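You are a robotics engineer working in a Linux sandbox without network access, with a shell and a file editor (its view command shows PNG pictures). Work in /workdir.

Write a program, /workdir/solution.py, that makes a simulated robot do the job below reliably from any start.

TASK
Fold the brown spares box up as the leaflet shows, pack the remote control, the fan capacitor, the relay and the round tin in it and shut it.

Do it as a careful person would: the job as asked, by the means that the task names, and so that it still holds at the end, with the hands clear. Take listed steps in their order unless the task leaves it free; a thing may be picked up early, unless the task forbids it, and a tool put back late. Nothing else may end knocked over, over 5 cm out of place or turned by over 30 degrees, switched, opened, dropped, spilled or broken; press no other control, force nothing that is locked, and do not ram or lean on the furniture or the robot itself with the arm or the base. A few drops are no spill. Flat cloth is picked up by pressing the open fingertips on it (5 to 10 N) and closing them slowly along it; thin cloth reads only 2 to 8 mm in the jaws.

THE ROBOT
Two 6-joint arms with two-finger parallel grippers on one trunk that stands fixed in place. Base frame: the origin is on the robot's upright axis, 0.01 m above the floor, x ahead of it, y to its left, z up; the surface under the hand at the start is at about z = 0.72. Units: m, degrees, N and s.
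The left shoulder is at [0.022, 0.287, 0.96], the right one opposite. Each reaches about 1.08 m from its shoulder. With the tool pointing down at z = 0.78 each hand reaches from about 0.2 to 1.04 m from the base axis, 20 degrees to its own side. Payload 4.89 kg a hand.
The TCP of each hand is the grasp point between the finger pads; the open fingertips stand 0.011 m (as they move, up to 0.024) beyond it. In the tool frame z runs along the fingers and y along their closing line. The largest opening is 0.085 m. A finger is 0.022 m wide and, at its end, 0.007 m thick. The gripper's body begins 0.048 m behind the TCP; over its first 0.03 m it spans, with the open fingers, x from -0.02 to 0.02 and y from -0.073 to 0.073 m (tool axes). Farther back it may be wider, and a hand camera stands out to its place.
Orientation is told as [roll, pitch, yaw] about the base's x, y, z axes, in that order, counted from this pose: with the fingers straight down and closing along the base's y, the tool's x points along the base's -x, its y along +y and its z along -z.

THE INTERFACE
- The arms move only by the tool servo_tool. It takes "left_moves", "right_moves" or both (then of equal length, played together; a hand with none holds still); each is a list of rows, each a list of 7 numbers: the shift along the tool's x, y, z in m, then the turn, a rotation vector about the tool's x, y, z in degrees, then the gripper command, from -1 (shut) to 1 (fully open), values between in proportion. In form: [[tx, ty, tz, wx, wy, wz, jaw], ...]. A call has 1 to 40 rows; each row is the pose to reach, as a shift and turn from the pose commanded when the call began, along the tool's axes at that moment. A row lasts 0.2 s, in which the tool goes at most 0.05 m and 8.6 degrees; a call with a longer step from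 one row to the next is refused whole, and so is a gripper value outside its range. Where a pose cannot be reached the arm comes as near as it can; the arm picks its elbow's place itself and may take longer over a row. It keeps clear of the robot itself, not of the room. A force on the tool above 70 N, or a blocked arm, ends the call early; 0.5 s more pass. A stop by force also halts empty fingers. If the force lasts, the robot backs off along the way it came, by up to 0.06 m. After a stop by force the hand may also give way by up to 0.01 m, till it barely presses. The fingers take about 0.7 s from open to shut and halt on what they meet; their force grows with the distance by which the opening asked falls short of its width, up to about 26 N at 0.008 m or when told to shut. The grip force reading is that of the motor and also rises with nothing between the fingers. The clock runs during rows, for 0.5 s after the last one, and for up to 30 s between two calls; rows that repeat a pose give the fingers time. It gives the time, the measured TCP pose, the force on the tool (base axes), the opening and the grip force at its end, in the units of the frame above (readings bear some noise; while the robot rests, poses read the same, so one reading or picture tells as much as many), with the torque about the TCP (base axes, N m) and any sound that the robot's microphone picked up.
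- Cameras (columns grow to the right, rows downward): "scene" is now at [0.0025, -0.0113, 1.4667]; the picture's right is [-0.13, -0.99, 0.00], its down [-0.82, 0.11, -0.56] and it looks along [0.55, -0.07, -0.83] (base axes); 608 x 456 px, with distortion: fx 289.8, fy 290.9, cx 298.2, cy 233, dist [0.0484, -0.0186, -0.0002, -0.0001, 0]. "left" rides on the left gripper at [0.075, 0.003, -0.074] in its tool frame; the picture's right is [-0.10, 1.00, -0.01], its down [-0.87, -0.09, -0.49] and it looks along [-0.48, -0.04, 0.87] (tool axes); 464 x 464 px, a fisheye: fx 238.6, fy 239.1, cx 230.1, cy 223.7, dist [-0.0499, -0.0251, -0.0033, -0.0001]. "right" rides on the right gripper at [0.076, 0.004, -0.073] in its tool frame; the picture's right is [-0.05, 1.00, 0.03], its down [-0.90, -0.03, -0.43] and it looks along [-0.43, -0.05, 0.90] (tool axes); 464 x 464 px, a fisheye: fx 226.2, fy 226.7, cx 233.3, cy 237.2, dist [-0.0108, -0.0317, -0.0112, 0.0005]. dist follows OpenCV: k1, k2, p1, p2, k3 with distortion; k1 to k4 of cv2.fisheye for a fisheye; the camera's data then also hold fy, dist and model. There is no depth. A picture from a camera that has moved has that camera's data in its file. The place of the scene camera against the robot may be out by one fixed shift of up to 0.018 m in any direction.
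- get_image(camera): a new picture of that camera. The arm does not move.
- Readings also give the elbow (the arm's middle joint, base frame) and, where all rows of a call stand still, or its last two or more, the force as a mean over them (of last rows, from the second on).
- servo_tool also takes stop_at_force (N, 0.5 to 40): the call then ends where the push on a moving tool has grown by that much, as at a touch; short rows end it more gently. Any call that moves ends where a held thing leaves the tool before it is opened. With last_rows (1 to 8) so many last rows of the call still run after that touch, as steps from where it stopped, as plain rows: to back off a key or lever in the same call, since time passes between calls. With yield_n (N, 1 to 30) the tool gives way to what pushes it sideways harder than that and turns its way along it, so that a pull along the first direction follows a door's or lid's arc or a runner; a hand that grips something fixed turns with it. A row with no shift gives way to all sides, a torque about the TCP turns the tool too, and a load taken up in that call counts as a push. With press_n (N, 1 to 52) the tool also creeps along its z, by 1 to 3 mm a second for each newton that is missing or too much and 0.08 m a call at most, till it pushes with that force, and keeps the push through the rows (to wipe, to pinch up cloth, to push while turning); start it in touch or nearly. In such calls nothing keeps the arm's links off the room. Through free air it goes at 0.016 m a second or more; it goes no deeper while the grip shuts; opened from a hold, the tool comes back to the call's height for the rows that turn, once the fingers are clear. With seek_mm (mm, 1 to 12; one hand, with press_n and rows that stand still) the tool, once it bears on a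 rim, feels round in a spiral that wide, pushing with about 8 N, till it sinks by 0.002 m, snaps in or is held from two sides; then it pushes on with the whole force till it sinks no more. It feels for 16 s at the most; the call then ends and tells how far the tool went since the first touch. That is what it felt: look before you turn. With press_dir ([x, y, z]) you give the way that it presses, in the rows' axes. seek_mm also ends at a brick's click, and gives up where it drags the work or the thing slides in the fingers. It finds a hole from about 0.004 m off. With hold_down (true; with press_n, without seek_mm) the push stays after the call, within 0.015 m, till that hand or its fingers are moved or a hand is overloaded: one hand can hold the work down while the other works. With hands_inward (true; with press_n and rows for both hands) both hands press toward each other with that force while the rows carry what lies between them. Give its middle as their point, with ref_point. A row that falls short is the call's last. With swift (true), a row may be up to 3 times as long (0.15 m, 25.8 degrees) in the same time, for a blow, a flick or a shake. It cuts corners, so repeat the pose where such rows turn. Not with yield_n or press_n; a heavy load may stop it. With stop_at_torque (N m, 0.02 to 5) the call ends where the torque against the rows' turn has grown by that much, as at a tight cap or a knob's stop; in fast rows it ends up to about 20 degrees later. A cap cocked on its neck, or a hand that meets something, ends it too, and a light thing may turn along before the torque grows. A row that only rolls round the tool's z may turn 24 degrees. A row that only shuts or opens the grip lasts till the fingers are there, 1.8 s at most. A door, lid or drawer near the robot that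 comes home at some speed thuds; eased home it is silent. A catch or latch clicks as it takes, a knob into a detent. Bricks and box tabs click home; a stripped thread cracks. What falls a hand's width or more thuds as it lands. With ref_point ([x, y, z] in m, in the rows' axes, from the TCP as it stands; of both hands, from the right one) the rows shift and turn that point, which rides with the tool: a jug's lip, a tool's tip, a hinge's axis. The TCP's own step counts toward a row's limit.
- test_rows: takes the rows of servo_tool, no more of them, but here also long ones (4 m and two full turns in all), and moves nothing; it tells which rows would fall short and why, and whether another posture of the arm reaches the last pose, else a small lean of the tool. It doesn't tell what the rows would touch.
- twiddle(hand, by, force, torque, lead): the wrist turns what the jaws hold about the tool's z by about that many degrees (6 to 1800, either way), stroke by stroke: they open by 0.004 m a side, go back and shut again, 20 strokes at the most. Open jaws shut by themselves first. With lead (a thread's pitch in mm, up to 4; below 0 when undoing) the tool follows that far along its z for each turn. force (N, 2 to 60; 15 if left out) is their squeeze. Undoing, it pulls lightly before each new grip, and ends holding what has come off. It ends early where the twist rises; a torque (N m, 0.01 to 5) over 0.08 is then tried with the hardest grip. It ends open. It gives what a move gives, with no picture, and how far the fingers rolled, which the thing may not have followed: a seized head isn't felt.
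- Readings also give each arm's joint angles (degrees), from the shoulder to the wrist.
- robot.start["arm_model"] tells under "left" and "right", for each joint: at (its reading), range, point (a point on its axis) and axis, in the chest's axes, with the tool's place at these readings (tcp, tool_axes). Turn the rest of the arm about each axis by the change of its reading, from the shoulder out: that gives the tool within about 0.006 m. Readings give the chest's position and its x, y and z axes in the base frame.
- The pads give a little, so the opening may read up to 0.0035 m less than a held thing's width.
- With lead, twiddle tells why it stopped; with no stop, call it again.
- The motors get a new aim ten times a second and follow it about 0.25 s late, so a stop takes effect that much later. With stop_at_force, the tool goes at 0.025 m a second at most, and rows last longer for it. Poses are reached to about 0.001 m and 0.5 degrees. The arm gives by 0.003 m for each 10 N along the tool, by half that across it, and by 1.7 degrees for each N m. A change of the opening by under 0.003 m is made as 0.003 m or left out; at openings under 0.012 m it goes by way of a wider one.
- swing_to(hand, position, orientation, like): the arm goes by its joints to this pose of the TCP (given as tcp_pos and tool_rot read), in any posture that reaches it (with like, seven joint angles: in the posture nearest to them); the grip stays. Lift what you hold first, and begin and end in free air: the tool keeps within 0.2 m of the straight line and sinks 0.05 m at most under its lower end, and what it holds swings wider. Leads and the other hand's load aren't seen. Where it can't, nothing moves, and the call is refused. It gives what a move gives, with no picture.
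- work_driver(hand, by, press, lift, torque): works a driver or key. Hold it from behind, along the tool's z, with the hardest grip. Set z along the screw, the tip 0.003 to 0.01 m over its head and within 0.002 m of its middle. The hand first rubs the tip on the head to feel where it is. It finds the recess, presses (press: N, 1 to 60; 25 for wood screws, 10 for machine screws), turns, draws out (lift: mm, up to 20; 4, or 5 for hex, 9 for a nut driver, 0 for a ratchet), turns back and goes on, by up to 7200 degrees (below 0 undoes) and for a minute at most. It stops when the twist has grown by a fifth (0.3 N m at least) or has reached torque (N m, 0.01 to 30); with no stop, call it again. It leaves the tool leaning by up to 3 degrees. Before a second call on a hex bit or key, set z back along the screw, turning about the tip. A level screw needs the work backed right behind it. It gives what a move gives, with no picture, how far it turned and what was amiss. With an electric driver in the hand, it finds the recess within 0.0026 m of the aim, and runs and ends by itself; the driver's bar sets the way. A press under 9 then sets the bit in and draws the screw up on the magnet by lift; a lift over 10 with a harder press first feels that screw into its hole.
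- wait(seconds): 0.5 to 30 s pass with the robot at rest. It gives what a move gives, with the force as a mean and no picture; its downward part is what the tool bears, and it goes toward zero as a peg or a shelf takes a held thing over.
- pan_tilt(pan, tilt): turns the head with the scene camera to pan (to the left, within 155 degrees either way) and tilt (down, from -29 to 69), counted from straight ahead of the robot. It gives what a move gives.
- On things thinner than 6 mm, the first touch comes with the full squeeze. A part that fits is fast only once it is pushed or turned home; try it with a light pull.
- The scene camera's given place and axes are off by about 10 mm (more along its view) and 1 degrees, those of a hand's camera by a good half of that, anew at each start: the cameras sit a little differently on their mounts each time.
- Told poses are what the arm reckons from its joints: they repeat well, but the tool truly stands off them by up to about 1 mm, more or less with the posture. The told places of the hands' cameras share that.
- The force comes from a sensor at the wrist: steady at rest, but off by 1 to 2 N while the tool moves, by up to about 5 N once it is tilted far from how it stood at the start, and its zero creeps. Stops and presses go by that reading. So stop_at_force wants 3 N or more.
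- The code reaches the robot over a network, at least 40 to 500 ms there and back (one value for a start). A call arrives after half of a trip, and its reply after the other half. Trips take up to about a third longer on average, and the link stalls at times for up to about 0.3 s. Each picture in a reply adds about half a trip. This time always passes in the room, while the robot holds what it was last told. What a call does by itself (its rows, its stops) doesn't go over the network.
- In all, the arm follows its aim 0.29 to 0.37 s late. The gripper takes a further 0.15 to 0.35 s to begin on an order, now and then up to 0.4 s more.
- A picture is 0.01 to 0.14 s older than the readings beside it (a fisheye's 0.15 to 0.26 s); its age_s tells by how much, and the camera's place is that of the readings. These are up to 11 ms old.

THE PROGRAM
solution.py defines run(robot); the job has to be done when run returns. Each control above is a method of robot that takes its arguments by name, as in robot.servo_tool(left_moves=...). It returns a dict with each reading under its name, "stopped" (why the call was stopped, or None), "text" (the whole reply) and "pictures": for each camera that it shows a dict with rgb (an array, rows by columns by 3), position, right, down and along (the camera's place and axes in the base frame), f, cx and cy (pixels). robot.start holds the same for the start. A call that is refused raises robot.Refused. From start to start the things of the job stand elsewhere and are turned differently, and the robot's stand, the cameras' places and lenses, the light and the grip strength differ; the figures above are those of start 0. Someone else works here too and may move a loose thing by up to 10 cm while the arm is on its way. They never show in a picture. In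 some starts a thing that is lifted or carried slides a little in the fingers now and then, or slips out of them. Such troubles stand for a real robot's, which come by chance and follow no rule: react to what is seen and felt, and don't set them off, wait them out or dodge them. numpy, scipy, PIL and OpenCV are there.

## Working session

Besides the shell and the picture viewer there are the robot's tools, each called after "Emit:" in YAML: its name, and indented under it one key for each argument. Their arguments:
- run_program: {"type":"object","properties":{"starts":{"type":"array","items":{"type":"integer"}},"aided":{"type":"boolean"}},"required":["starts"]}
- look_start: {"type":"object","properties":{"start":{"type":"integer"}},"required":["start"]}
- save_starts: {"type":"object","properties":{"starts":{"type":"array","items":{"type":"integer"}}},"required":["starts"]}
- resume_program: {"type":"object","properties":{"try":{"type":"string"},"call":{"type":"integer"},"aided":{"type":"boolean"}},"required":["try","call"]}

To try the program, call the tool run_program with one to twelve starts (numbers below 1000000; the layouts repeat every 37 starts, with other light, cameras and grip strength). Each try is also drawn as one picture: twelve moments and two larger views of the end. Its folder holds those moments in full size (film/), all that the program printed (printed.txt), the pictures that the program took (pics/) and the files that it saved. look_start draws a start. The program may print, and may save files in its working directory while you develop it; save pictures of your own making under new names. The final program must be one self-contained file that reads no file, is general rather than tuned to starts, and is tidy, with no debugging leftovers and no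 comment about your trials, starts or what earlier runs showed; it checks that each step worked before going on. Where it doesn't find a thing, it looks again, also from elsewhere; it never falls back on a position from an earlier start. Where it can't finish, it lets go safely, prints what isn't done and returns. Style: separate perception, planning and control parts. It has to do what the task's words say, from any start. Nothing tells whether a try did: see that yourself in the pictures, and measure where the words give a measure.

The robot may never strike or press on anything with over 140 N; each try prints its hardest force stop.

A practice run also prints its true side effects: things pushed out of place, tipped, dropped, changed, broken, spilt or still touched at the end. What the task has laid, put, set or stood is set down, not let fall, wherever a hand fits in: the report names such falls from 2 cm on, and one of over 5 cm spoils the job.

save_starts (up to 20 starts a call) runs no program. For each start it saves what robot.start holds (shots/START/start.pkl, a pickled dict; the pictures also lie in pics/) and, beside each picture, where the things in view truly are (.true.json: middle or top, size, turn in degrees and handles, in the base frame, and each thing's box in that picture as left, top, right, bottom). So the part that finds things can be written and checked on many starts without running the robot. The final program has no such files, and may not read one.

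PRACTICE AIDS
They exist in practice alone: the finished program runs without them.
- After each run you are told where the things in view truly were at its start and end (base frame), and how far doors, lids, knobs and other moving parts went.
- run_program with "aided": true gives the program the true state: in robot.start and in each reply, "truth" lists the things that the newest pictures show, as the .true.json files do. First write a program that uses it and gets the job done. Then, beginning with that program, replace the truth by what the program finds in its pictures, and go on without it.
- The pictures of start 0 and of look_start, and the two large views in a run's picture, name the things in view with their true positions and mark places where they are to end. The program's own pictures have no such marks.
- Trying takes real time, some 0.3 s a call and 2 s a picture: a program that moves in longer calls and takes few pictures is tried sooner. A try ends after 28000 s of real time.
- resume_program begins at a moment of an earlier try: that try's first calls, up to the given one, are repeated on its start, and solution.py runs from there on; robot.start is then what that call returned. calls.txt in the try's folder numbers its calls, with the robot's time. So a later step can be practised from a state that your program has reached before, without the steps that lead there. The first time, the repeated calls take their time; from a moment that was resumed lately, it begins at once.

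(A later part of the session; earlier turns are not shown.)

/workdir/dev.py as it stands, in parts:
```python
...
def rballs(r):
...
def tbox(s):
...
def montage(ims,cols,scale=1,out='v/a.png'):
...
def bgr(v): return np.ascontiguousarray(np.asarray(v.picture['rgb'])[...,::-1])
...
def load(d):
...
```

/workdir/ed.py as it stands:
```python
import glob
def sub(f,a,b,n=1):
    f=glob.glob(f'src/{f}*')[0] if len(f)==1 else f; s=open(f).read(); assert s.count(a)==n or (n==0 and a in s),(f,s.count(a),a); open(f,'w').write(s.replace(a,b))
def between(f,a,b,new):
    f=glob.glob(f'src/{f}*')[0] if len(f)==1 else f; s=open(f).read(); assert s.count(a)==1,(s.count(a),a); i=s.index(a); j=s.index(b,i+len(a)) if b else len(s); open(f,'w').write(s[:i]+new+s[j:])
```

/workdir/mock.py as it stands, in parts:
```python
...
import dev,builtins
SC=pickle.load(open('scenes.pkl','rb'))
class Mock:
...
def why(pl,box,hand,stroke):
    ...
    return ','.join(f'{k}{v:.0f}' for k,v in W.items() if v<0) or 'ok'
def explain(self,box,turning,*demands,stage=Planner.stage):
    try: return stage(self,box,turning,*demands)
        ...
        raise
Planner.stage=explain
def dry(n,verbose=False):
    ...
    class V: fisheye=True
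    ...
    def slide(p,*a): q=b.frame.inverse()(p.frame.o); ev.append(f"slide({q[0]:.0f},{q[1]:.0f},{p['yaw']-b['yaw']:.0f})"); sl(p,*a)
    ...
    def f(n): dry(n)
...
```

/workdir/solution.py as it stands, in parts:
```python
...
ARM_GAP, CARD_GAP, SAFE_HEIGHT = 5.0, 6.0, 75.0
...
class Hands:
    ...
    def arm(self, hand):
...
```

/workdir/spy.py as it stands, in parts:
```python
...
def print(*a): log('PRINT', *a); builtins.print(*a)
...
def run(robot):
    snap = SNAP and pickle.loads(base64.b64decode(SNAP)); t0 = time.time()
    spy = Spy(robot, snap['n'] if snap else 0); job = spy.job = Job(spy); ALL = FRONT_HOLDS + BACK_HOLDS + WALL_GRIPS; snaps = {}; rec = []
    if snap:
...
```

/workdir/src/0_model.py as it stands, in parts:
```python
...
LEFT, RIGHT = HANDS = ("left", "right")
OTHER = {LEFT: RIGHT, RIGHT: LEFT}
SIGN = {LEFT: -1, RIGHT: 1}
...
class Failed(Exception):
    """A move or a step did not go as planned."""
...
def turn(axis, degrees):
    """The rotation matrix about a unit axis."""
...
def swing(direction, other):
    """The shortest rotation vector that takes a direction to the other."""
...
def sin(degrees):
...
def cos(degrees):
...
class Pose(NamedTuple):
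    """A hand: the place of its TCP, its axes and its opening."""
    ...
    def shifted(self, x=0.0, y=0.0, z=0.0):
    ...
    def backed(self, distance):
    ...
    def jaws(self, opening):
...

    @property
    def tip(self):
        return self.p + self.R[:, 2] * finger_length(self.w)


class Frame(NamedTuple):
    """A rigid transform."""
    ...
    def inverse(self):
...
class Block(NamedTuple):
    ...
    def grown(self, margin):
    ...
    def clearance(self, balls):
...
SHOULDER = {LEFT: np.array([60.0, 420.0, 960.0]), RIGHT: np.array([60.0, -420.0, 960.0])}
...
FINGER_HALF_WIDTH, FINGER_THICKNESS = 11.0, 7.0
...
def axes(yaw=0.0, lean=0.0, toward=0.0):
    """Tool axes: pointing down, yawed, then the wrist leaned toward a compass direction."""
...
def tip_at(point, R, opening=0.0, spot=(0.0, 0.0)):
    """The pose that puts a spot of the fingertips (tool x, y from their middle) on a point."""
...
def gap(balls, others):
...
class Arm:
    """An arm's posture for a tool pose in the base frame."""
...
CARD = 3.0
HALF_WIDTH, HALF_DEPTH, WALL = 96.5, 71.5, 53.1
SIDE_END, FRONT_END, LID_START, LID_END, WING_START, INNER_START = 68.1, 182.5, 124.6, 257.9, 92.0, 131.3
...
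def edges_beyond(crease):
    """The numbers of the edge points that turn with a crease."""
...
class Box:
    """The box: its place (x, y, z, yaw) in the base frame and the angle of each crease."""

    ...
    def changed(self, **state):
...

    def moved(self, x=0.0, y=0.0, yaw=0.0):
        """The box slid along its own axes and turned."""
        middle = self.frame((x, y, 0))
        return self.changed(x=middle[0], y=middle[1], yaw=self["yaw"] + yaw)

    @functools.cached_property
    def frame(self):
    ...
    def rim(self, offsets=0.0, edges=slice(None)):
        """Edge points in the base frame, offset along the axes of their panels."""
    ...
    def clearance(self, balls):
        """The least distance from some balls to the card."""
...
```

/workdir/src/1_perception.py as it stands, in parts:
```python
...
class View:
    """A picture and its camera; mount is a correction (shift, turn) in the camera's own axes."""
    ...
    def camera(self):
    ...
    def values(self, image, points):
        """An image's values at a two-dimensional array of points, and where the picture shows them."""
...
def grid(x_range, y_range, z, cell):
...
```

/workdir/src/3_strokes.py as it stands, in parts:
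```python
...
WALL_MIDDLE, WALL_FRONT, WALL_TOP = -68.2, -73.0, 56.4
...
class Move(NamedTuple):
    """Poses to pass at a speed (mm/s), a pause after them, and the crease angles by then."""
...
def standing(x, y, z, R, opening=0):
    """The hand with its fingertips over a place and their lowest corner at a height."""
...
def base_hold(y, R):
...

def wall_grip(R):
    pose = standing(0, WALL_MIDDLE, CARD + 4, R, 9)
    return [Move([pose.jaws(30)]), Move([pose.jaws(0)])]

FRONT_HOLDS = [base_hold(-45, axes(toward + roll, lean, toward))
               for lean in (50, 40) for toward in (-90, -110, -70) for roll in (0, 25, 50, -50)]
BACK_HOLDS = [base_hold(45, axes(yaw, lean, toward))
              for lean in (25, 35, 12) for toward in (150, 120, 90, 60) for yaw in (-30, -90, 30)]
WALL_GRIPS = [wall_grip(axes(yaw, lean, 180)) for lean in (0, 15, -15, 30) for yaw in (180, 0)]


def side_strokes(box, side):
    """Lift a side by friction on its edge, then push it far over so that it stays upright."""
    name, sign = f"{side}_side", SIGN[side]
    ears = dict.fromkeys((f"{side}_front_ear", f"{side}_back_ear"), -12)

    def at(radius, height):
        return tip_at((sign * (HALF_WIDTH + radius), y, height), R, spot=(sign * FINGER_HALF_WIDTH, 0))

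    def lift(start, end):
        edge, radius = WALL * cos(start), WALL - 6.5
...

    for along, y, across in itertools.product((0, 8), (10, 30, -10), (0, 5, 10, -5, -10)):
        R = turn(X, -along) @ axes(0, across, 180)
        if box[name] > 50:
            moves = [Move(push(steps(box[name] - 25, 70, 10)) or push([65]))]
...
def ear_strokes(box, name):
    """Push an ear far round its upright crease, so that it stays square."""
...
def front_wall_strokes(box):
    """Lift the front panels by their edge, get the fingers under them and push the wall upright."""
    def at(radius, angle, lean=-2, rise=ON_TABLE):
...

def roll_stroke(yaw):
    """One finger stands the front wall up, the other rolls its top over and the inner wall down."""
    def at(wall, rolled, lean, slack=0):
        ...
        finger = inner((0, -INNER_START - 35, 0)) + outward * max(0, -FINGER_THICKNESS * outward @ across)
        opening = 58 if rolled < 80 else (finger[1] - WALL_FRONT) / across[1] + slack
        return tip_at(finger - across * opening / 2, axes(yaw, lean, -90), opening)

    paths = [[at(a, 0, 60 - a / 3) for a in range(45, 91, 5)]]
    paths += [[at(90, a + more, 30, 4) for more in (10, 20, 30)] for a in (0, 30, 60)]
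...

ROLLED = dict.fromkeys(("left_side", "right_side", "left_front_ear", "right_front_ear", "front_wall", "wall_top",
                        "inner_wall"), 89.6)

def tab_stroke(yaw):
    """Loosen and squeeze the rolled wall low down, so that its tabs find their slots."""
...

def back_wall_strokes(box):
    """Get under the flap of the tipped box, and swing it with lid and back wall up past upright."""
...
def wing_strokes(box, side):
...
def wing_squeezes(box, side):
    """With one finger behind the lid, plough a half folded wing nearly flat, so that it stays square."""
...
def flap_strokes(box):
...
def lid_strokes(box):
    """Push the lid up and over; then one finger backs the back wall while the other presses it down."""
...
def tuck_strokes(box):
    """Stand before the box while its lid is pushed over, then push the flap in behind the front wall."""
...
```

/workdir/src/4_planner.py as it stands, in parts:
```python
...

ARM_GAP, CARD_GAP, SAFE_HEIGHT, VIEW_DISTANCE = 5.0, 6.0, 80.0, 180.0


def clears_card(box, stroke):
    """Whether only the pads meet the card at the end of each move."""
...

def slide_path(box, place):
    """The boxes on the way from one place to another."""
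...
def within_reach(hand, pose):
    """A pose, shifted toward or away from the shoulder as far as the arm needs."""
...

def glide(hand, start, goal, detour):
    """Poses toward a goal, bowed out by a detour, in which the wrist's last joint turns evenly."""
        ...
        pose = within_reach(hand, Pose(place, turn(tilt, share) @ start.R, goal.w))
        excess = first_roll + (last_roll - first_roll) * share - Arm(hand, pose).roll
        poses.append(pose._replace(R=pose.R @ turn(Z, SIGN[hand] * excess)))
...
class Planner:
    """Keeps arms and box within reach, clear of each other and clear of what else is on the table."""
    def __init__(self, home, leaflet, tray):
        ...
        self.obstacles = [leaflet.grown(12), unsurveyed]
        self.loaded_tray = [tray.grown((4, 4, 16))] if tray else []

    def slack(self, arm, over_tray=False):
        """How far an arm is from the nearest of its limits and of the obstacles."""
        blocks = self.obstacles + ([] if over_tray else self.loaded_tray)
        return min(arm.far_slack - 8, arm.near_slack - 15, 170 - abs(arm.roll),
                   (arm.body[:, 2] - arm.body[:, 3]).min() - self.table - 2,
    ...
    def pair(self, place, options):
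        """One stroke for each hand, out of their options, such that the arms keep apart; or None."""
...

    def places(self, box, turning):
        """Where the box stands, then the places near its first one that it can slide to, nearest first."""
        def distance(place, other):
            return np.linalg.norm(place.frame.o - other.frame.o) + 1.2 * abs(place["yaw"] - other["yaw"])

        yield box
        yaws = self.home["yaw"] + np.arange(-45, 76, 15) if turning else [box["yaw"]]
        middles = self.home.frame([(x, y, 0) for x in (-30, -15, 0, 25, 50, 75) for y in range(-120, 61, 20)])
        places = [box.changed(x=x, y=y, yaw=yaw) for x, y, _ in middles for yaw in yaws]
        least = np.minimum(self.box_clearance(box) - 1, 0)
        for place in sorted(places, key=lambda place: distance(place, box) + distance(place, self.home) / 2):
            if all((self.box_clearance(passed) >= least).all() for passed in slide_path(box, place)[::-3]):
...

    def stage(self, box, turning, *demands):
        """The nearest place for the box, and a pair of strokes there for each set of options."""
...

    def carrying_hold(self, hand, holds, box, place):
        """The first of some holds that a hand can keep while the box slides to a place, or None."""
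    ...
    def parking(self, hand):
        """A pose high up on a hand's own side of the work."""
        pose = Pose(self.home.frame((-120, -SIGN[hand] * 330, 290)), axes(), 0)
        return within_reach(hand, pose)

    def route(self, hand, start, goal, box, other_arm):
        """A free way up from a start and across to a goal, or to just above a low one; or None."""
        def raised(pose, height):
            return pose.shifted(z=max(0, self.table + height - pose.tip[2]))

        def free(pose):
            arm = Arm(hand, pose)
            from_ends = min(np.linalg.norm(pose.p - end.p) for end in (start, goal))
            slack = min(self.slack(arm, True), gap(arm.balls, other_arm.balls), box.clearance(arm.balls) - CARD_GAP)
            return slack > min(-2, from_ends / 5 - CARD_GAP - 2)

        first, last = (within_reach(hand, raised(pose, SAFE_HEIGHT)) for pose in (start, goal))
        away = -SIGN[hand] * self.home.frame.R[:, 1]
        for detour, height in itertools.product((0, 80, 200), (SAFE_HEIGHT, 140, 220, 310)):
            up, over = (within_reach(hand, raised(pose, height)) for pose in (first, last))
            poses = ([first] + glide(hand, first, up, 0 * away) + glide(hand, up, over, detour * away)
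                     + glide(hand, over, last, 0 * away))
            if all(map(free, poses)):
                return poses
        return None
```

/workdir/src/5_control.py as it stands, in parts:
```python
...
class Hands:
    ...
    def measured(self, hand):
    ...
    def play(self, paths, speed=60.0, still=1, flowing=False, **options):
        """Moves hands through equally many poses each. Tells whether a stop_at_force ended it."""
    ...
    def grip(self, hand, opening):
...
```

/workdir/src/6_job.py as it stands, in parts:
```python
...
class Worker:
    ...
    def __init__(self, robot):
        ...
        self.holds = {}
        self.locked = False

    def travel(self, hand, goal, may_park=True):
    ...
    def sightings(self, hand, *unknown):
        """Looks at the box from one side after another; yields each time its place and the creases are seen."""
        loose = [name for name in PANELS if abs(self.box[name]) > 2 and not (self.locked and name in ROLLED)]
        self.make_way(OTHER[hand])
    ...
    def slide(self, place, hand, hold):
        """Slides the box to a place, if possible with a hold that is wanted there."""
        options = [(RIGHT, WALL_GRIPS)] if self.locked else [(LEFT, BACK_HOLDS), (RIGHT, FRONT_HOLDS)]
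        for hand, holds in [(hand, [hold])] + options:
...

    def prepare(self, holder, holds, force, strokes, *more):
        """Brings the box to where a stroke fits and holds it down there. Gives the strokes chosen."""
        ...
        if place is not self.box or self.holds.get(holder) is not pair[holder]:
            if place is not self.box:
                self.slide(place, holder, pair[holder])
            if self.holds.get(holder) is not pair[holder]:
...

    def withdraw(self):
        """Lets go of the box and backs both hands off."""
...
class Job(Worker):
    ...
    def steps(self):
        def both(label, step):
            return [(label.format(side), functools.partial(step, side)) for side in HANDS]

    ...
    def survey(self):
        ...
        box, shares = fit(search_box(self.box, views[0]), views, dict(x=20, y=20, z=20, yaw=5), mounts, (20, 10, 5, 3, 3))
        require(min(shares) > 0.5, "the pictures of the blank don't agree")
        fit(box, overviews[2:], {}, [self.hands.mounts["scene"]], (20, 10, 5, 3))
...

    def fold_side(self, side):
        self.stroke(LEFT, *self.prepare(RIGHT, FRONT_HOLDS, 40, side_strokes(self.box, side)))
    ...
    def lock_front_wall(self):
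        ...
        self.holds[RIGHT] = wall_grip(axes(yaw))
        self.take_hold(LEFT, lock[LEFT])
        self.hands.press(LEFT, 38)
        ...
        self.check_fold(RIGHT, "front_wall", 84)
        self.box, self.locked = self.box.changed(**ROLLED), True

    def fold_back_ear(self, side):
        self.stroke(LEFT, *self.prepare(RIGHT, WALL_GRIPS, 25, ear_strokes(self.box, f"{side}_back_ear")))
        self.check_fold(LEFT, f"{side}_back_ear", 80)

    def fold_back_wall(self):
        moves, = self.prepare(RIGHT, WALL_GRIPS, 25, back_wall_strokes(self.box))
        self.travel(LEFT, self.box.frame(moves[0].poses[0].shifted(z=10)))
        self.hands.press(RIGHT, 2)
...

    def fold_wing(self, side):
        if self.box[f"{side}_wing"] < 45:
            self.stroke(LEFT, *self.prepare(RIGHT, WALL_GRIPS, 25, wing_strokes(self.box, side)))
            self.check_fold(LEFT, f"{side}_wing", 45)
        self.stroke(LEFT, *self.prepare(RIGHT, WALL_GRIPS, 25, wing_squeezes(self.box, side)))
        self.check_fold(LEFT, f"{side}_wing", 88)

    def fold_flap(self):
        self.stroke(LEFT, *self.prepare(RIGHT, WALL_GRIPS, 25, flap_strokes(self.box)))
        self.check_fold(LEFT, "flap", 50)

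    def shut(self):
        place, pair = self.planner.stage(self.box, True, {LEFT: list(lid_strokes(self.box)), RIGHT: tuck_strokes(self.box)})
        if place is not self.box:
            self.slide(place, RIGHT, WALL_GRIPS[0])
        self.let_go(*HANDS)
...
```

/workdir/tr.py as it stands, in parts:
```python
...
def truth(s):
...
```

```bash
cd /workdir && python3 - <<'E'
from ed import *
sub('3','''FRONT_HOLDS = [base_hold(-45, axes(toward + roll, lean, toward))
               for lean in (50, 40) for toward in (-90, -110, -70) for roll in (0, 25, 50, -50)]
BACK_HOLDS = [base_hold(45, axes(yaw, lean, toward))
              for lean in (25, 35, 12) for toward in (150, 120, 90, 60) for yaw in (-30, -90, 30)]
''','''LOW_HOLDS = {hand: [base_hold(-45 * sign, axes(sign * (roll - toward), lean, -sign * toward))
                    for lean in (50, 40) for toward in (90, 110, 70, 55) for roll in (0, 25, 50, -50)]
             for hand, sign in SIGN.items()}
BACK_HOLDS = [base_hold(45, axes(yaw, lean, toward))
              for lean in (25, 35, 12) for toward in (150, 120, 90, 60) for yaw in (-30, -90, 30)]
''')
sub('3','def side_strokes(box, side):','def side_strokes(box, side, hand):')
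sub('3','''    for along, y, across in itertools.product((0, 8), (10, 30, -10), (0, 5, 10, -5, -10)):
        R = turn(X, -along) @ axes(0, across, 180)
''','''    for along, y, across in itertools.product((0, 8), SIGN[hand] * np.array([-10, -30, 10]), (0, 5, 10, -5, -10)):
        R = turn(X, SIGN[hand] * along) @ axes(0, across, 180)
''')
sub('3','def roll_stroke(yaw):','def roll_strokes(yaw):')
between('3','''    paths = [[at(a, 0, 60 - a / 3)''','ROLLED = ','''    def slanted(poses):
        lift = FINGER_HALF_WIDTH * abs(sin(slant))
        return [tip_at(pose.backed(lift).tip, pose.R @ turn(Y, -slant * cos(yaw)), pose.w) for pose in poses]

    paths = [[at(a, 0, 60 - a / 3) for a in range(45, 91, 5)]]
    paths += [[at(90, a + more, 30, 4) for more in (10, 20, 30)] for a in (0, 30, 60)]
    paths += [[at(90, a + more, np.interp(a + more, (110, 170), (30, 0))) for more in (5, 10, 15)]
              for a in range(90, 165, 15)]
    squeeze = [tip_at((0, WALL_FRONT + max(w, 9.7) / 2, 20), axes(yaw), w) for w in (20, 15, 10, 0)]
    for slant in (0, 12, -12, 24):
        yield ([Move(slanted([at(45, 0, 45).shifted(y=-30)]))] + [Move(slanted(path), 100, folds=ROLLED) for path in paths]
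               + [Move(slanted(squeeze), 10, folds=ROLLED)])


''')
between('3','def tab_stroke','def back_wall_strokes','''def tab_strokes(yaw):
    """Loosen and squeeze the rolled wall low down, so that its tabs find their slots."""
    for lean in (0, 15, -15, 30, -30):
        pose = tip_at((0, WALL_MIDDLE, 14), axes(yaw, lean, 180), 9)
        yield [Move([pose.jaws(opening)], 15, folds=ROLLED) for opening in (14, 0, 14)]


def top_holds(yaw):
    """Fingertips across the top of the rolled wall, by choice on the side away from the other hand's camera."""
    return [[Move([standing(sign * x, -65.5, WALL_TOP + 7, axes(90 - sign * aside + roll, lean, 90 - sign * aside))],
                  folds=ROLLED)]
            for sign in (cos(yaw), -cos(yaw)) for aside in (90, 70, 50, 30, 10) for lean in (35, 25) for x in (65, 78)
            for roll in (90, -90, 0)]


''')
between('4','    def stage','    def carrying_hold','''    def stage(self, box, turning, ways):
        """The nearest place for the box at which one of some ways to do a step fits, and its pairs of strokes.

        A way is a list of phases; a phase gives each hand the strokes that it may choose from.
        """
        ways = [[{hand: [stroke for stroke in strokes if clears_card(box, stroke)] for hand, strokes in phase.items()}
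                 for phase in way] for way in ways]
        for place in self.places(box, turning):
            for way in ways:
                pairs = list(itertools.takewhile(bool, (self.pair(place, phase) for phase in way)))
                if len(pairs) == len(way):
                    return place, pairs
        raise Failed("the hands can't get at the box")

''')
sub('4','range(-120, 61, 20)','range(-240, 101, 20)')
sub('6','(RIGHT, FRONT_HOLDS)]','(RIGHT, LOW_HOLDS[RIGHT])]')
between('6','    def prepare','    def withdraw','''    def prepare(self, force, *ways):
        """Brings the box to where a way fits and holds it down there. Gives the working hand and the strokes.

        The first phase of a way names the working hand first and the holding one second.
        """
        for phase, *_ in ways:
            _, holder = phase
            phase[holder] = sorted(phase[holder], key=lambda hold: hold is not self.holds.get(holder))
        place, (pair, *later) = self.planner.stage(self.box, self.locked, ways)
        (worker, moves), (holder, hold) = pair.items()
        if place is not self.box or self.holds.get(holder) is not hold:
            if place is not self.box:
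                self.slide(place, holder, hold)
            if self.holds.get(holder) is not hold:
                self.let_go(worker)
                self.take_hold(holder, hold)
            self.hands.press(holder, force)
            self.look(worker)
            require(np.abs(self.box.rim() - place.rim())[edges_beyond("base")[:90]].max() < 12, "the box has moved")
        return worker, moves, *later

''')
sub('6','''require(np.abs(self.box.rim() - place.rim())[edges_beyond("base")[:90]].max() < 12, "the box has moved")''','''require(remoteness(self.box, place) < 15, "the box isn't where it was expected")''')
sub('4','''        def distance(place, other):
            return np.linalg.norm(place.frame.o - other.frame.o) + 1.2 * abs(place["yaw"] - other["yaw"])

''','')
sub('4','distance(place, box) + distance(place, self.home) / 2','remoteness(place, box) + remoteness(place, self.home) / 2')
sub('4','def slide_path','''def remoteness(place, other):
    """About how far the corners of the base move between two places of the box."""
    return np.linalg.norm(place.frame.o - other.frame.o) + 1.2 * abs(place["yaw"] - other["yaw"])


def slide_path''')
between('6','    def fold_side','        self.take_hold(LEFT, lock','''    def fold(self, name, least, force, *ways):
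        hand, moves = self.prepare(force, *ways)
        self.stroke(hand, moves)
        self.check_fold(hand, name, least)

    def fold_side(self, side):
        self.fold(f"{side}_side", 78, 40, *([{hand: side_strokes(self.box, side, hand), holder: LOW_HOLDS[holder]}]
                                            for hand, holder in OTHER.items()))

    def fold_front_ear(self, side):
        name = f"{side}_front_ear"
        self.fold(name, 72, 30, [{RIGHT: ear_strokes(self.box, name), LEFT: BACK_HOLDS}])

    def fold_front_wall(self):
        self.fold("front_wall", 42, 30, [{RIGHT: front_wall_strokes(self.box), LEFT: BACK_HOLDS}])

    def lock_front_wall(self):
        _, roll, lock = self.prepare(30, *([{RIGHT: roll_strokes(yaw), LEFT: BACK_HOLDS},
                                            {RIGHT: tab_strokes(yaw), LEFT: top_holds(yaw)}] for yaw in (180, 0)))
        self.hands.clicks, tabs = 0, lock[RIGHT]
        self.stroke(RIGHT, roll)
        self.holds[RIGHT] = wall_grip(tabs[0].poses[0].R)
        self.hands.grip(RIGHT, tabs[0].poses[0].w)
        self.perform(right=tabs[:2])
''')
between('6','    def fold_back_ear','        self.travel(LEFT, self.box','''    def fold_back_ear(self, side):
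        name = f"{side}_back_ear"
        self.fold(name, 80, 25, [{LEFT: ear_strokes(self.box, name), RIGHT: WALL_GRIPS}])

    def fold_back_wall(self):
        _, moves = self.prepare(25, [{LEFT: back_wall_strokes(self.box), RIGHT: WALL_GRIPS}])
''')
between('6','    def fold_wing','        if place is not self.box:\n            self.slide(place, RIGHT','''    def fold_wing(self, side):
        name = f"{side}_wing"
        if self.box[name] < 45:
            self.fold(name, 45, 25, [{LEFT: wing_strokes(self.box, side), RIGHT: WALL_GRIPS}])
        self.fold(name, 88, 25, [{LEFT: wing_squeezes(self.box, side), RIGHT: WALL_GRIPS}])

    def fold_flap(self):
        self.fold("flap", 50, 25, [{LEFT: flap_strokes(self.box), RIGHT: WALL_GRIPS}])

    def shut(self):
        place, (pair,) = self.planner.stage(self.box, True, [[{LEFT: lid_strokes(self.box), RIGHT: tuck_strokes(self.box)}]])
''')
sub('spy.py','FRONT_HOLDS + BACK_HOLDS','LOW_HOLDS[LEFT] + LOW_HOLDS[RIGHT] + BACK_HOLDS')
between('mock.py','def explain','Planner.stage=','''def explain(self,box,turning,ways,stage=Planner.stage):
    ways=[[{h:list(S) for h,S in d.items()} for d in w] for w in ways]
    try: return stage(self,box,turning,ways)
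    except Failed:
        if os.environ.get('WHY'):
            for d in sum(ways,[]):
                for h,S in d.items(): print('  ',h,' | '.join(why(self,box,h,s) for s in S[:int(os.environ['WHY'])]))
        raise
''')
E
WHY=8 python3 mock.py 7 18 22 29 4 1 11 19 32 33 | cut -c1-400
```

```text
   right far-94 | far-77 | far-114 | far-64
   left ok | ok | ok | ok | ok | ok | ok | ok
   right far-89 | far-68 | far-114 | far-54 | far-144
   left near-154,roll-10 | near-154 | near-151 | near-147,roll-1 | near-147 | near-144 | near-125 | near-125
   right far-94 | far-77 | far-114 | far-64
   left ok | ok | ok | ok | ok | ok | ok | ok
   right far-89 | far-68 | far-114 | far-54 | far-144
   left ok | ok | ok | ok | ok | ok | ok | ok
7: [4 slide(-15,-0,0)] [5 slide(-30,0,0)] [6 FAIL the hands can't get at the box] T=281 calls=114 cpu=8
   left near-160 | near-171 | near-176 | near-144 | near-127 | near-142 | near-155 | near-164
   right roll-2 | ok | ok | ok | roll-1 | ok | ok | ok
   right far-28 | far-32 | far-37 | far-25 | far-21 | far-8 | far-13 | far-17
   left ok | ok | ok | ok | ok | ok | ok | ok
18: [1 FAIL the hands can't get at the box 8s] T=35 calls=18 cpu=9
22: [0 noview] [3 slide(25,0,0) FAIL the right hand has no free way] T=156 calls=62 cpu=5
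   right far-110,leaf-1 | far-107 | far-107 | far-92 | far-89 | far-92 | far-79 | far-80
   left ok | ok | ok | ok | ok | ok | ok | ok
4: [4 FAIL the hands can't get at the box] T=174 calls=66 cpu=6
29: [5 slide(-15,20,0)] [6 slide(-30,40,0)] [8 slide(-30,40,15)] [11 slide(-30,40,60)] T=713 calls=307 cpu=19
   right far-45,tray-1 | far-23,tray-2 | far-70,tray-1 | far-6,tray-2
   left ok | ok | ok | ok | ok | ok | ok | ok
   right far-40 | far-13 | far-72 | ok | far-108
   left near-146 | near-146 | near-145 | near-163 | near-163 | near-162 | near-93 | near-93
   right far-45,tray-1 | far-23,tray-2 | far-70,tray-1 | far-6,tray-2
   left ok | ok | ok | ok | ok | ok | ok | ok
   right far-40 | far-13 | far-72 | ok | far-108
   left ok | ok | ok | ok | ok | ok | ok | ok
1: [5 slide(-0,40,0)] [6 FAIL the hands can't get at the box] T=277 calls=111 cpu=8
11: [1 slide(0,-40,0) FAIL the right hand has no free way] T=64 calls=29 cpu=4
19: [6 gap-6] [10 slide(0,0,-15)] [13 slide(0,0,15)] T=643 calls=273 cpu=16
32: [11 slide(-30,-20,0)] [13 slide(-30,-20,15)] T=642 calls=275 cpu=15
   right far-41,tray-6 | far-15,tray-6 | far-70,tray-5 | tray-6
   left ok | ok | ok | ok | ok | ok | ok | ok
   right far-35 | far-4 | far-73 | ok | far-113
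   left near-114 | near-114 | near-113 | near-130 | near-130 | near-130 | near-65 | near-65
   right far-41,tray-6 | far-15,tray-6 | far-70,tray-5 | tray-6
   left ok | ok | ok | ok | ok | ok | ok | ok
   right far-35 | far-4 | far-73 | ok | far-113
   left ok | ok | ok | ok | ok | ok | ok | ok
33: [5 slide(0,20,0)] [6 FAIL the hands can't get at the box] T=260 calls=103 cpu=8
```

```bash
cd /workdir && cat > maps.py <<'E'
from dev import *
SC=pickle.load(open('scenes.pkl','rb')); ims=[]
for s in map(int,sys.argv[1:]):
    r=start(s); b=tbox(s); g=grid((-1000,500),(-1200,0),b['z'],3.); P=np.stack([-g[...,1],-g[...,0],g[...,2]],-1); im=np.zeros(P.shape,np.uint8)
    for c in ('right','left','scene'):
        v=View(r['pictures'][c],rballs(r)); a,seen=v.values(bgr(v),P); im[seen]=a[seen]
    Q=lambda p:np.int32(np.c_[(1000-p[:,1])/3,(1200-p[:,0])/3])
    for q in Q(b.rim()): cv2.circle(im,tuple(q),1,(0,0,255),-1)
    for k in (0,2):
        F=Frame(*SC[s][k]); z=SC[s][k+1]; cv2.polylines(im,[Q(F(z*np.array([(-.5,-.5,-.5),(.5,-.5,-.5),(.5,.5,-.5),(-.5,.5,-.5)])))],True,(0,255,0))
    for h,R in ((LEFT,290),(RIGHT,930)): cv2.circle(im,tuple(Q(SHOULDER[h][None])[0]),R//3,(255,255,0))
    cv2.putText(im,str(s),(5,25),0,.9,(0,255,255),2); ims.append(im)
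montage(ims,3)
E
python3 maps.py 7 18 4 1 33 11
```

```text
(no output)
```

View /workdir/v/a.png

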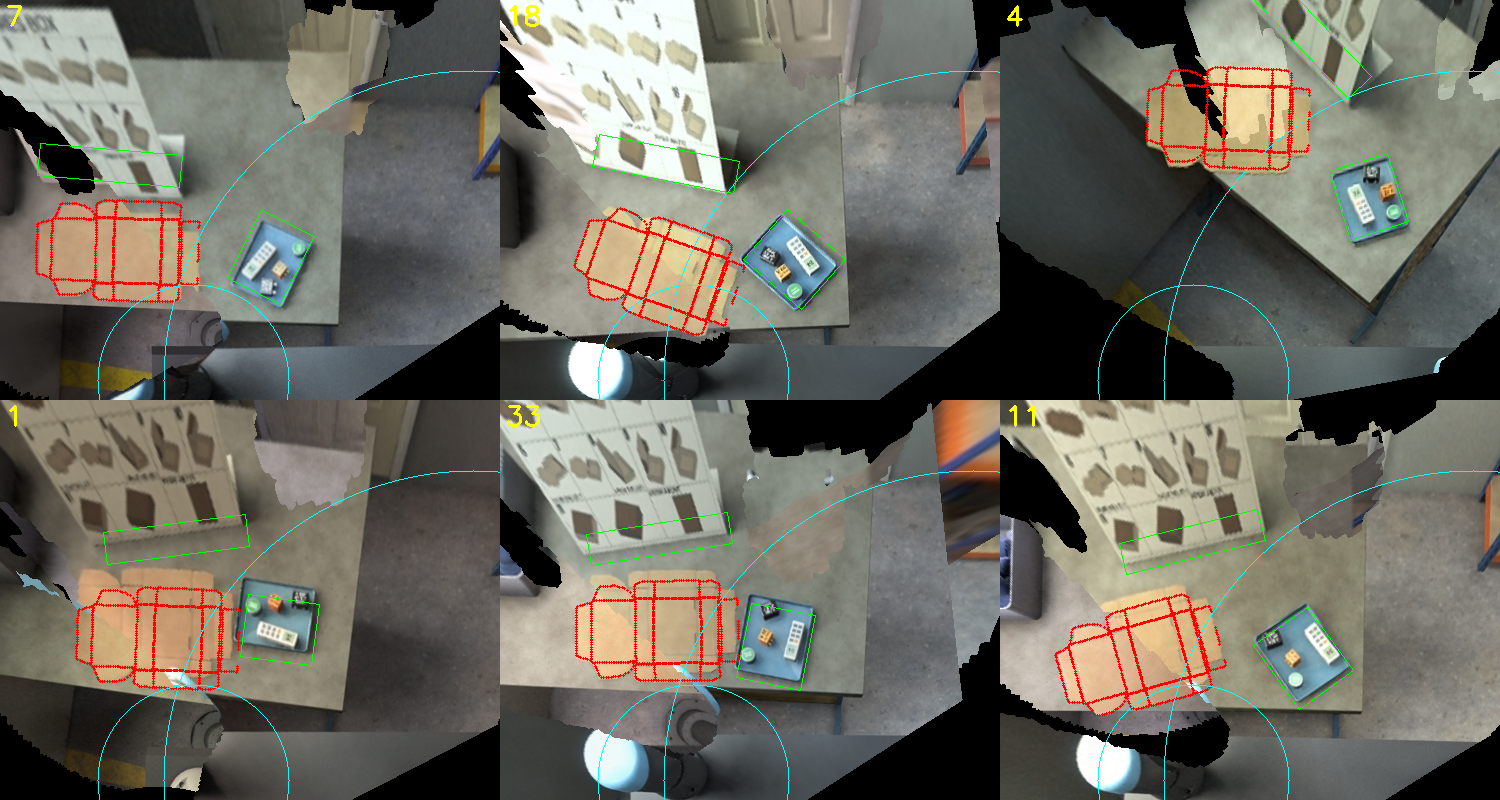

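```bash
cd /workdir && python3 - <<'E'
from ed import *
sub('3','''def wall_grip(R):
    pose = standing(0, WALL_MIDDLE, CARD + 4, R, 9)''','''def wall_grip(R, x=0.0, y=WALL_MIDDLE):
    pose = standing(x, y, CARD + 4, R, 9)''')
sub('3','''for yaw in (180, 0)]


def side_strokes''','''for yaw in (180, 0)]
SIDE_GRIPS = {f"{side}_side": [wall_grip(axes(yaw, lean, 90), sign * HALF_WIDTH, 0)
                               for lean in (0, 25, -25) for yaw in (90, -90)] for side, sign in SIGN.items()}


def grips(box):
    """The ways to take the box by a wall that stands."""
    sides = [grip for name, options in SIDE_GRIPS.items() if box[name] > 75 for grip in options]
    return WALL_GRIPS + sides if box.locked else sides


def side_strokes''')
sub('3','''        opening = 58 if rolled < 80 else''','''        opening = min(wall - 15, 58) if rolled < 80 else''')
sub('0','''    def moved(self, x=0.0, y=0.0, yaw=0.0):
        """The box slid along its own axes and turned."""
        middle = self.frame((x, y, 0))
        return self.changed(x=middle[0], y=middle[1], yaw=self["yaw"] + yaw)

''','''    @property
    def locked(self):
        return self.state.get("locked", False)

''')
sub('0','''base frame and the angle of each crease."""''','''base frame, the angle of each crease, and whether its tabs are locked."""''')
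sub('4','''        self.loaded_tray = [tray.grown((4, 4, 16))] if tray else []
''','''        self.loaded_tray = [tray.grown((4, 4, 16))] if tray else []
        corners = np.array([(x, y, -1) for x in (-1, 1) for y in (-1, 1)]) / 2
        feet = [home.frame(corners * (2 * HALF_WIDTH, 2 * LID_START, 0)), home.frame([(0, LID_END, 0)]),
                *(block.frame(corners * block.size) for block in (leaflet, tray) if block)]
        self.known_table = cv2.convexHull(np.float32(np.vstack(feet)[:, :2]))
''')
between('4','    def places','        least = ','''    def places(self, box):
        """Where the box stands, then the places near its first one that it can slide to, nearest first."""
        yield box
        yaws = self.home["yaw"] + np.arange(-45, 76, 15) if grips(box) else [box["yaw"]]
        middles = self.home.frame(grid((-120, 121), (-180, 101), 0, 20)).reshape(-1, 3)
        places = [box.changed(x=x, y=y, yaw=yaw) for x, y, _ in middles for yaw in yaws
                  if cv2.pointPolygonTest(self.known_table, (x, y), True) > 55]
''')
sub('4','def stage(self, box, turning, ways)','def stage(self, box, ways)')
sub('4','self.places(box, turning)','self.places(box)')
between('6','    def slide','    def prepare','''    def slide(self, place):
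        """Slides the box to a place: by a wall once one stands, till then with fingertips pressed on it."""
        for hand in (RIGHT, LEFT):
            hold = self.planner.carrying_hold(hand, grips(self.box) or LOW_HOLDS[hand], self.box, place)
            if hold:
                break
        require(hold, "the box can't be slid")
        self.let_go(*HANDS)
        self.make_way(OTHER[hand])
        self.take_hold(hand, hold)
        if grips(self.box):
            self.hands.play({hand: [passed.frame(hold[-1].poses[-1]) for passed in slide_path(self.box, place)]}, 50)
        else:
            self.hands.press(hand, 14)
            self.hands.press(hand, 14, [self.hands.aim[hand].shifted(*place.frame.o - self.box.frame.o)])
        self.box = place

''')
between('6','        place, (pair, *later)','        return worker, moves','''        place, (pair, *later) = self.planner.stage(self.box, ways)
        (worker, moves), (holder, hold) = pair.items()
        if place is not self.box or self.holds.get(holder) is not hold:
            if place is not self.box:
                self.slide(place)
            self.let_go(worker)
            if self.holds.get(holder) is not hold:
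                self.take_hold(holder, hold)
            self.hands.press(holder, force)
            self.look(worker)
            require(remoteness(self.box, place) < 15, "the box isn't where it was expected")
''')
sub('6','''        self.locked = False
''','')
sub('6','self.locked and name','self.box.locked and name')
sub('6','self.box, self.locked = self.box.changed(**ROLLED), True','self.box = self.box.changed(**ROLLED, locked=True)')
sub('6','stage(self.box, True, [[','stage(self.box, [[')
sub('6','self.slide(place, RIGHT, WALL_GRIPS[0])','self.slide(place)')
sub('6','functools.partial(step, side)) for side in HANDS]','functools.partial(step, side)) for side in (RIGHT, LEFT)]')
sub('mock.py','box,turning,ways','box,ways',2)
E
WHY=8 python3 mock.py 7 18 22 29 4 1 11 19 32 33 | cut -c1-400
```

```text
18: [2 slide(-0,20,-30) 17s] [3 FAIL the right hand has no free way] T=214 calls=87 cpu=20
7: [3 slide(0,0,-15)] [4 slide(0,0,0)] [5 slide(-20,-0,0)] [6 slide(-20,-40,30)] T=744 calls=317 cpu=24
22: [0 noview] [4 slide(0,0,15)] [6 FAIL the right hand has no free way] T=357 calls=157 cpu=9
29: [5 slide(-20,20,0)] [7 slide(-20,20,15)] [10 slide(-20,20,60)] T=684 calls=292 cpu=19
4: [3 slide(0,0,-30)] [6 slide(-20,0,-15) gap-5] [10 slide(-20,-20,30)] [12 slide(-20,-20,15)] [13 slide(-40,-20,15)] T=755 calls=324 cpu=21
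1: [5 slide(0,20,-15)] [6 slide(0,20,0) FAIL the right hand has no free way gap-5] T=322 calls=134 cpu=10
11: [2 slide(0,0,15) FAIL the right hand has no free way] T=130 calls=56 cpu=4
19: [6 gap-6] [11 slide(0,0,-15)] [13 slide(0,0,15)] T=639 calls=272 cpu=15
32: [10 slide(0,-20,15)] T=631 calls=264 cpu=16
33: [5 slide(0,20,0)] [10 slide(0,0,0)] [13 slide(0,0,15)] T=708 calls=307 cpu=17
```

```bash
cd /workdir && cat > t1.py <<'E'
from mock import *
import traceback
orig=Worker.travel
def travel(self,hand,goal,*a):
    try: return orig(self,hand,goal,*a)
    except Failed as e:
        if not hasattr(e,'seen'):
            e.seen=1; print([f.name for f in traceback.extract_stack()[2:-1]],list(self.holds)); other=self.hands.arm(OTHER[hand])
            for nm,p in (('start',self.hands.measured(hand)),('goal',goal),('goal up',within_reach(hand,goal.shifted(z=max(0,self.box['z']+80-goal.tip[2]))))):
                a=Arm(hand,p); print('  ',hand,nm,V(self.box.frame.inverse()(p.tip)),'far,near,roll,leaf,bin,gap,card',V([a.far_slack,a.near_slack,a.roll,*[b.clearance(a.balls) for b in self.planner.obstacles],gap(a.balls,other.balls),self.box.clearance(a.balls)]))
        raise
Worker.travel=travel
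for n in sys.argv[1:]: dry(int(n))
E
python3 t1.py 18 22 1 11
```

```text
['fold_front_ear', 'fold', 'check_fold', '<genexpr>', 'sightings'] ['left']
   right start (67.2 -96.9 17.6) far,near,roll,leaf,bin,gap,card (173.5 443.5 -159.2 254.2 395.5 9.3 10.1)
   right goal (64.9 -72.1 137.7) far,near,roll,leaf,bin,gap,card (163.5 453.5 -143.6 249.0 386.8 42.5 63.3)
   right goal up (64.9 -72.1 137.7) far,near,roll,leaf,bin,gap,card (163.5 453.5 -143.6 249.0 386.8 42.5 63.3)
18: [2 slide(-0,20,-30) 14s] [3 FAIL the right hand has no free way] T=214 calls=87 cpu=17
['lock_front_wall', 'check_fold', '<genexpr>', 'sightings', 'make_way', 'travel', 'travel'] []
   right start (-0.4 -68.2 52.7) far,near,roll,leaf,bin,gap,card (18.4 598.6 -112.2 231.3 366.6 25.2 9.8)
   right goal (-201.3 -287.7 265.8) far,near,roll,leaf,bin,gap,card (173.9 402.8 63.8 514.1 659.3 -19.4 231.0)
   right goal up (-201.3 -287.7 265.8) far,near,roll,leaf,bin,gap,card (173.9 402.8 63.8 514.1 659.3 -19.4 231.0)
22: [0 noview] [4 slide(0,0,15)] [6 FAIL the right hand has no free way] T=357 calls=157 cpu=7
['lock_front_wall', 'prepare', 'look', 'sightings'] ['left']
   right start (-96.5 -0.3 50.2) far,near,roll,leaf,bin,gap,card (59.1 557.9 153.4 296.5 291.4 -3.1 8.9)
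   right goal (-4.2 -94.7 165.9) far,near,roll,leaf,bin,gap,card (154.4 462.6 107.9 265.8 398.1 114.5 53.5)
   right goal up (-4.2 -94.7 165.9) far,near,roll,leaf,bin,gap,card (154.4 462.6 107.9 265.8 398.1 114.5 53.5)
1: [5 slide(0,20,-15)] [6 slide(0,20,0) FAIL the right hand has no free way gap-5] T=322 calls=134 cpu=8
['fold_side', 'fold', 'stroke'] ['left']
   right start (-7.2 -153.1 140.6) far,near,roll,leaf,bin,gap,card (76.3 540.7 61.6 194.4 471.7 187.1 104.5)
   right goal (-167.6 -29.9 14.1) far,near,roll,leaf,bin,gap,card (97.3 519.7 33.3 370.9 409.5 15.7 13.3)
   right goal up (-167.6 -29.9 80.0) far,near,roll,leaf,bin,gap,card (91.0 526.0 33.3 382.2 409.5 -13.8 77.4)
11: [2 slide(0,0,15) FAIL the right hand has no free way] T=130 calls=56 cpu=4
```

```bash
cd /workdir && python3 - <<'E'
from ed import *
between('4','def glide','        excess = ','''def glide(hand, start, goal):
    """Poses toward a goal, in which the wrist's last joint turns evenly."""
    first_roll, last_roll = Arm(hand, start).roll, Arm(hand, goal).roll
    shift, tilt = goal.p - start.p, swing(start.R[:, 2], goal.R[:, 2])
    poses = []
    for share in steps(0, 1, 1 / max(np.linalg.norm(shift) / 15, abs(last_roll - first_roll) / 8,
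                                     np.linalg.norm(tilt) / 6, 1)):
        pose = within_reach(hand, Pose(start.p + shift * share, turn(tilt, share) @ start.R, goal.w))
''')
between('4','    def route',None,'''    def route(self, hand, start, goal, box, other_arm):
        """A free way up from a start and across to a goal, or to above a low one; or None."""
        def has_room(arm):
            return min(self.slack(arm, True), gap(arm.balls, other_arm.balls)) > -4

        def free(pose):
            arm, from_ends = Arm(hand, pose), min(np.linalg.norm(pose.p - end.p) for end in (start, goal))
            return has_room(arm) and box.clearance(arm.balls) > min(CARD_GAP, from_ends / 5 - 2)

        def ways_out(end):
            rises = steps(0, max(0, self.table + SAFE_HEIGHT - end.tip[2]), 10)
            lift = (within_reach(hand, end.shifted(z=rise)) for rise in rises)
            *_, top = end, *itertools.takewhile(lambda pose: has_room(Arm(hand, pose)), lift)
            for detour in DETOURS:
                poses = glide(hand, top, within_reach(hand, top.shifted(*detour)))
                if all(map(free, poses)):
                    yield [top] + poses

        for out, back in zip(ways_out(start), ways_out(goal)):
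            across = glide(hand, out[-1], back[-1])
            if all(map(free, across)):
                return out + across + back[::-1]
        return None
''')
sub('4','VIEW_DISTANCE = 5.0, 6.0, 80.0, 180.0\n','''VIEW_DISTANCE = 5.0, 16.0, 80.0, 180.0
DETOURS = [Z * rise for rise in (0, 60, 140, 230)] + [
    (aside * cos(way), aside * sin(way), rise)
    for aside in (50, 120, 220) for rise in (20, 90, 200) for way in range(0, 360, 45)]
''')
sub('4','(-120, -SIGN[hand] * 330, 290)','(-80, -SIGN[hand] * 370, 290)')
E
time python3 mock.py | sort -n
```

```text
0: [10 slide(0,0,45)] [11 slide(0,0,30)] T=659 calls=277 cpu=18
1: [5 slide(0,20,-15)] [6 slide(0,20,0) gap-4] [10 slide(0,0,0)] [13 slide(0,0,15)] T=730 calls=320 cpu=19
2: [10 slide(0,0,45)] T=635 calls=267 cpu=16
3: [10 slide(0,0,60)] T=635 calls=264 cpu=16
4: [3 slide(0,0,-30)] [6 slide(-20,0,-15) gap-4] [10 slide(-20,-20,30)] [12 slide(-20,-20,15)] [13 slide(-40,-20,15)] T=749 calls=319 cpu=21
5: [10 slide(0,0,60)] T=632 calls=264 cpu=19
6: [10 slide(0,0,45)] T=625 calls=263 cpu=18
7: [3 slide(0,0,-15)] [4 slide(0,0,0)] [5 slide(-20,-0,0)] [6 slide(-20,-40,30)] T=745 calls=316 cpu=28
8: [7 slide(0,0,15)] [10 slide(0,0,60)] T=631 calls=264 cpu=17
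9: [10 slide(0,0,60)] [11 slide(0,0,45)] T=657 calls=278 cpu=21
10: [10 slide(0,0,45)] T=633 calls=263 cpu=18
11: [2 slide(0,0,15)] [3 slide(0,0,-15)] [6 slide(0,0,0)] [13 slide(0,0,15)] T=727 calls=310 cpu=17
12: [10 slide(0,0,45)] [13 slide(0,0,15)] T=652 calls=281 cpu=17
13: [10 slide(0,0,60)] T=645 calls=271 cpu=22
14: [7 slide(0,0,15)] [10 slide(0,0,60)] T=644 calls=271 cpu=19
15: [10 slide(0,0,60)] [13 slide(0,0,30)] T=658 calls=274 cpu=17
16: [7 slide(0,0,15)] [10 slide(0,0,75)] T=638 calls=266 cpu=17
17: [10 slide(0,0,45)] T=637 calls=264 cpu=17
18: [0 gap-1] [2 slide(-0,20,-30) 11s] [3 gap-2] [4 slide(-0,20,15) gap-2] [6 FAIL the left hand has no free way gap-12] T=364 calls=150 cpu=18
19: [6 gap-6] [11 slide(0,0,-15)] [13 slide(0,0,15)] T=641 calls=272 cpu=17
20: [6 gap-4] [13 slide(0,0,15)] T=631 calls=263 cpu=15
21: [5 slide(0,0,-30)] [9 slide(0,0,-15)] [10 slide(0,0,45)] [13 slide(0,0,60)] T=723 calls=315 cpu=18
22: [4 slide(0,0,15)] [7 gap-4] [8 slide(0,0,30) gap-4] [10 slide(0,0,45)] T=747 calls=321 cpu=18
23: [10 slide(0,0,45)] T=628 calls=263 cpu=16
24: [10 slide(0,0,60)] [13 slide(0,0,45)] T=651 calls=273 cpu=21
25: [5 slide(0,20,0)] [10 slide(0,20,45)] T=675 calls=285 cpu=17
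26: [13 slide(0,0,15)] T=622 calls=260 cpu=19
27: [10 slide(0,-20,15)] T=628 calls=264 cpu=18
28: [10 slide(0,0,60)] [13 slide(0,0,45)] T=654 calls=274 cpu=17
29: [5 slide(-20,20,0)] [7 slide(-20,20,15)] [10 slide(-20,20,60)] T=686 calls=292 cpu=20
30: [10 slide(0,0,60)] [11 slide(0,0,45)] T=660 calls=277 cpu=16
31: [10 slide(0,0,45)] T=627 calls=262 cpu=18
32: [10 slide(0,-20,15)] T=632 calls=264 cpu=16
33: [5 slide(0,20,0)] [10 slide(0,0,0)] [13 slide(0,0,15)] T=709 calls=307 cpu=22
34: [10 slide(0,0,45)] [13 slide(0,0,30)] T=654 calls=274 cpu=22
35: [10 slide(0,0,45)] [11 slide(0,0,30)] T=657 calls=278 cpu=19
36: [10 slide(0,0,45)] [11 slide(0,0,30)] T=667 calls=288 cpu=21
real	5m43.265s
user	11m17.023s
sys	0m0.834s
```

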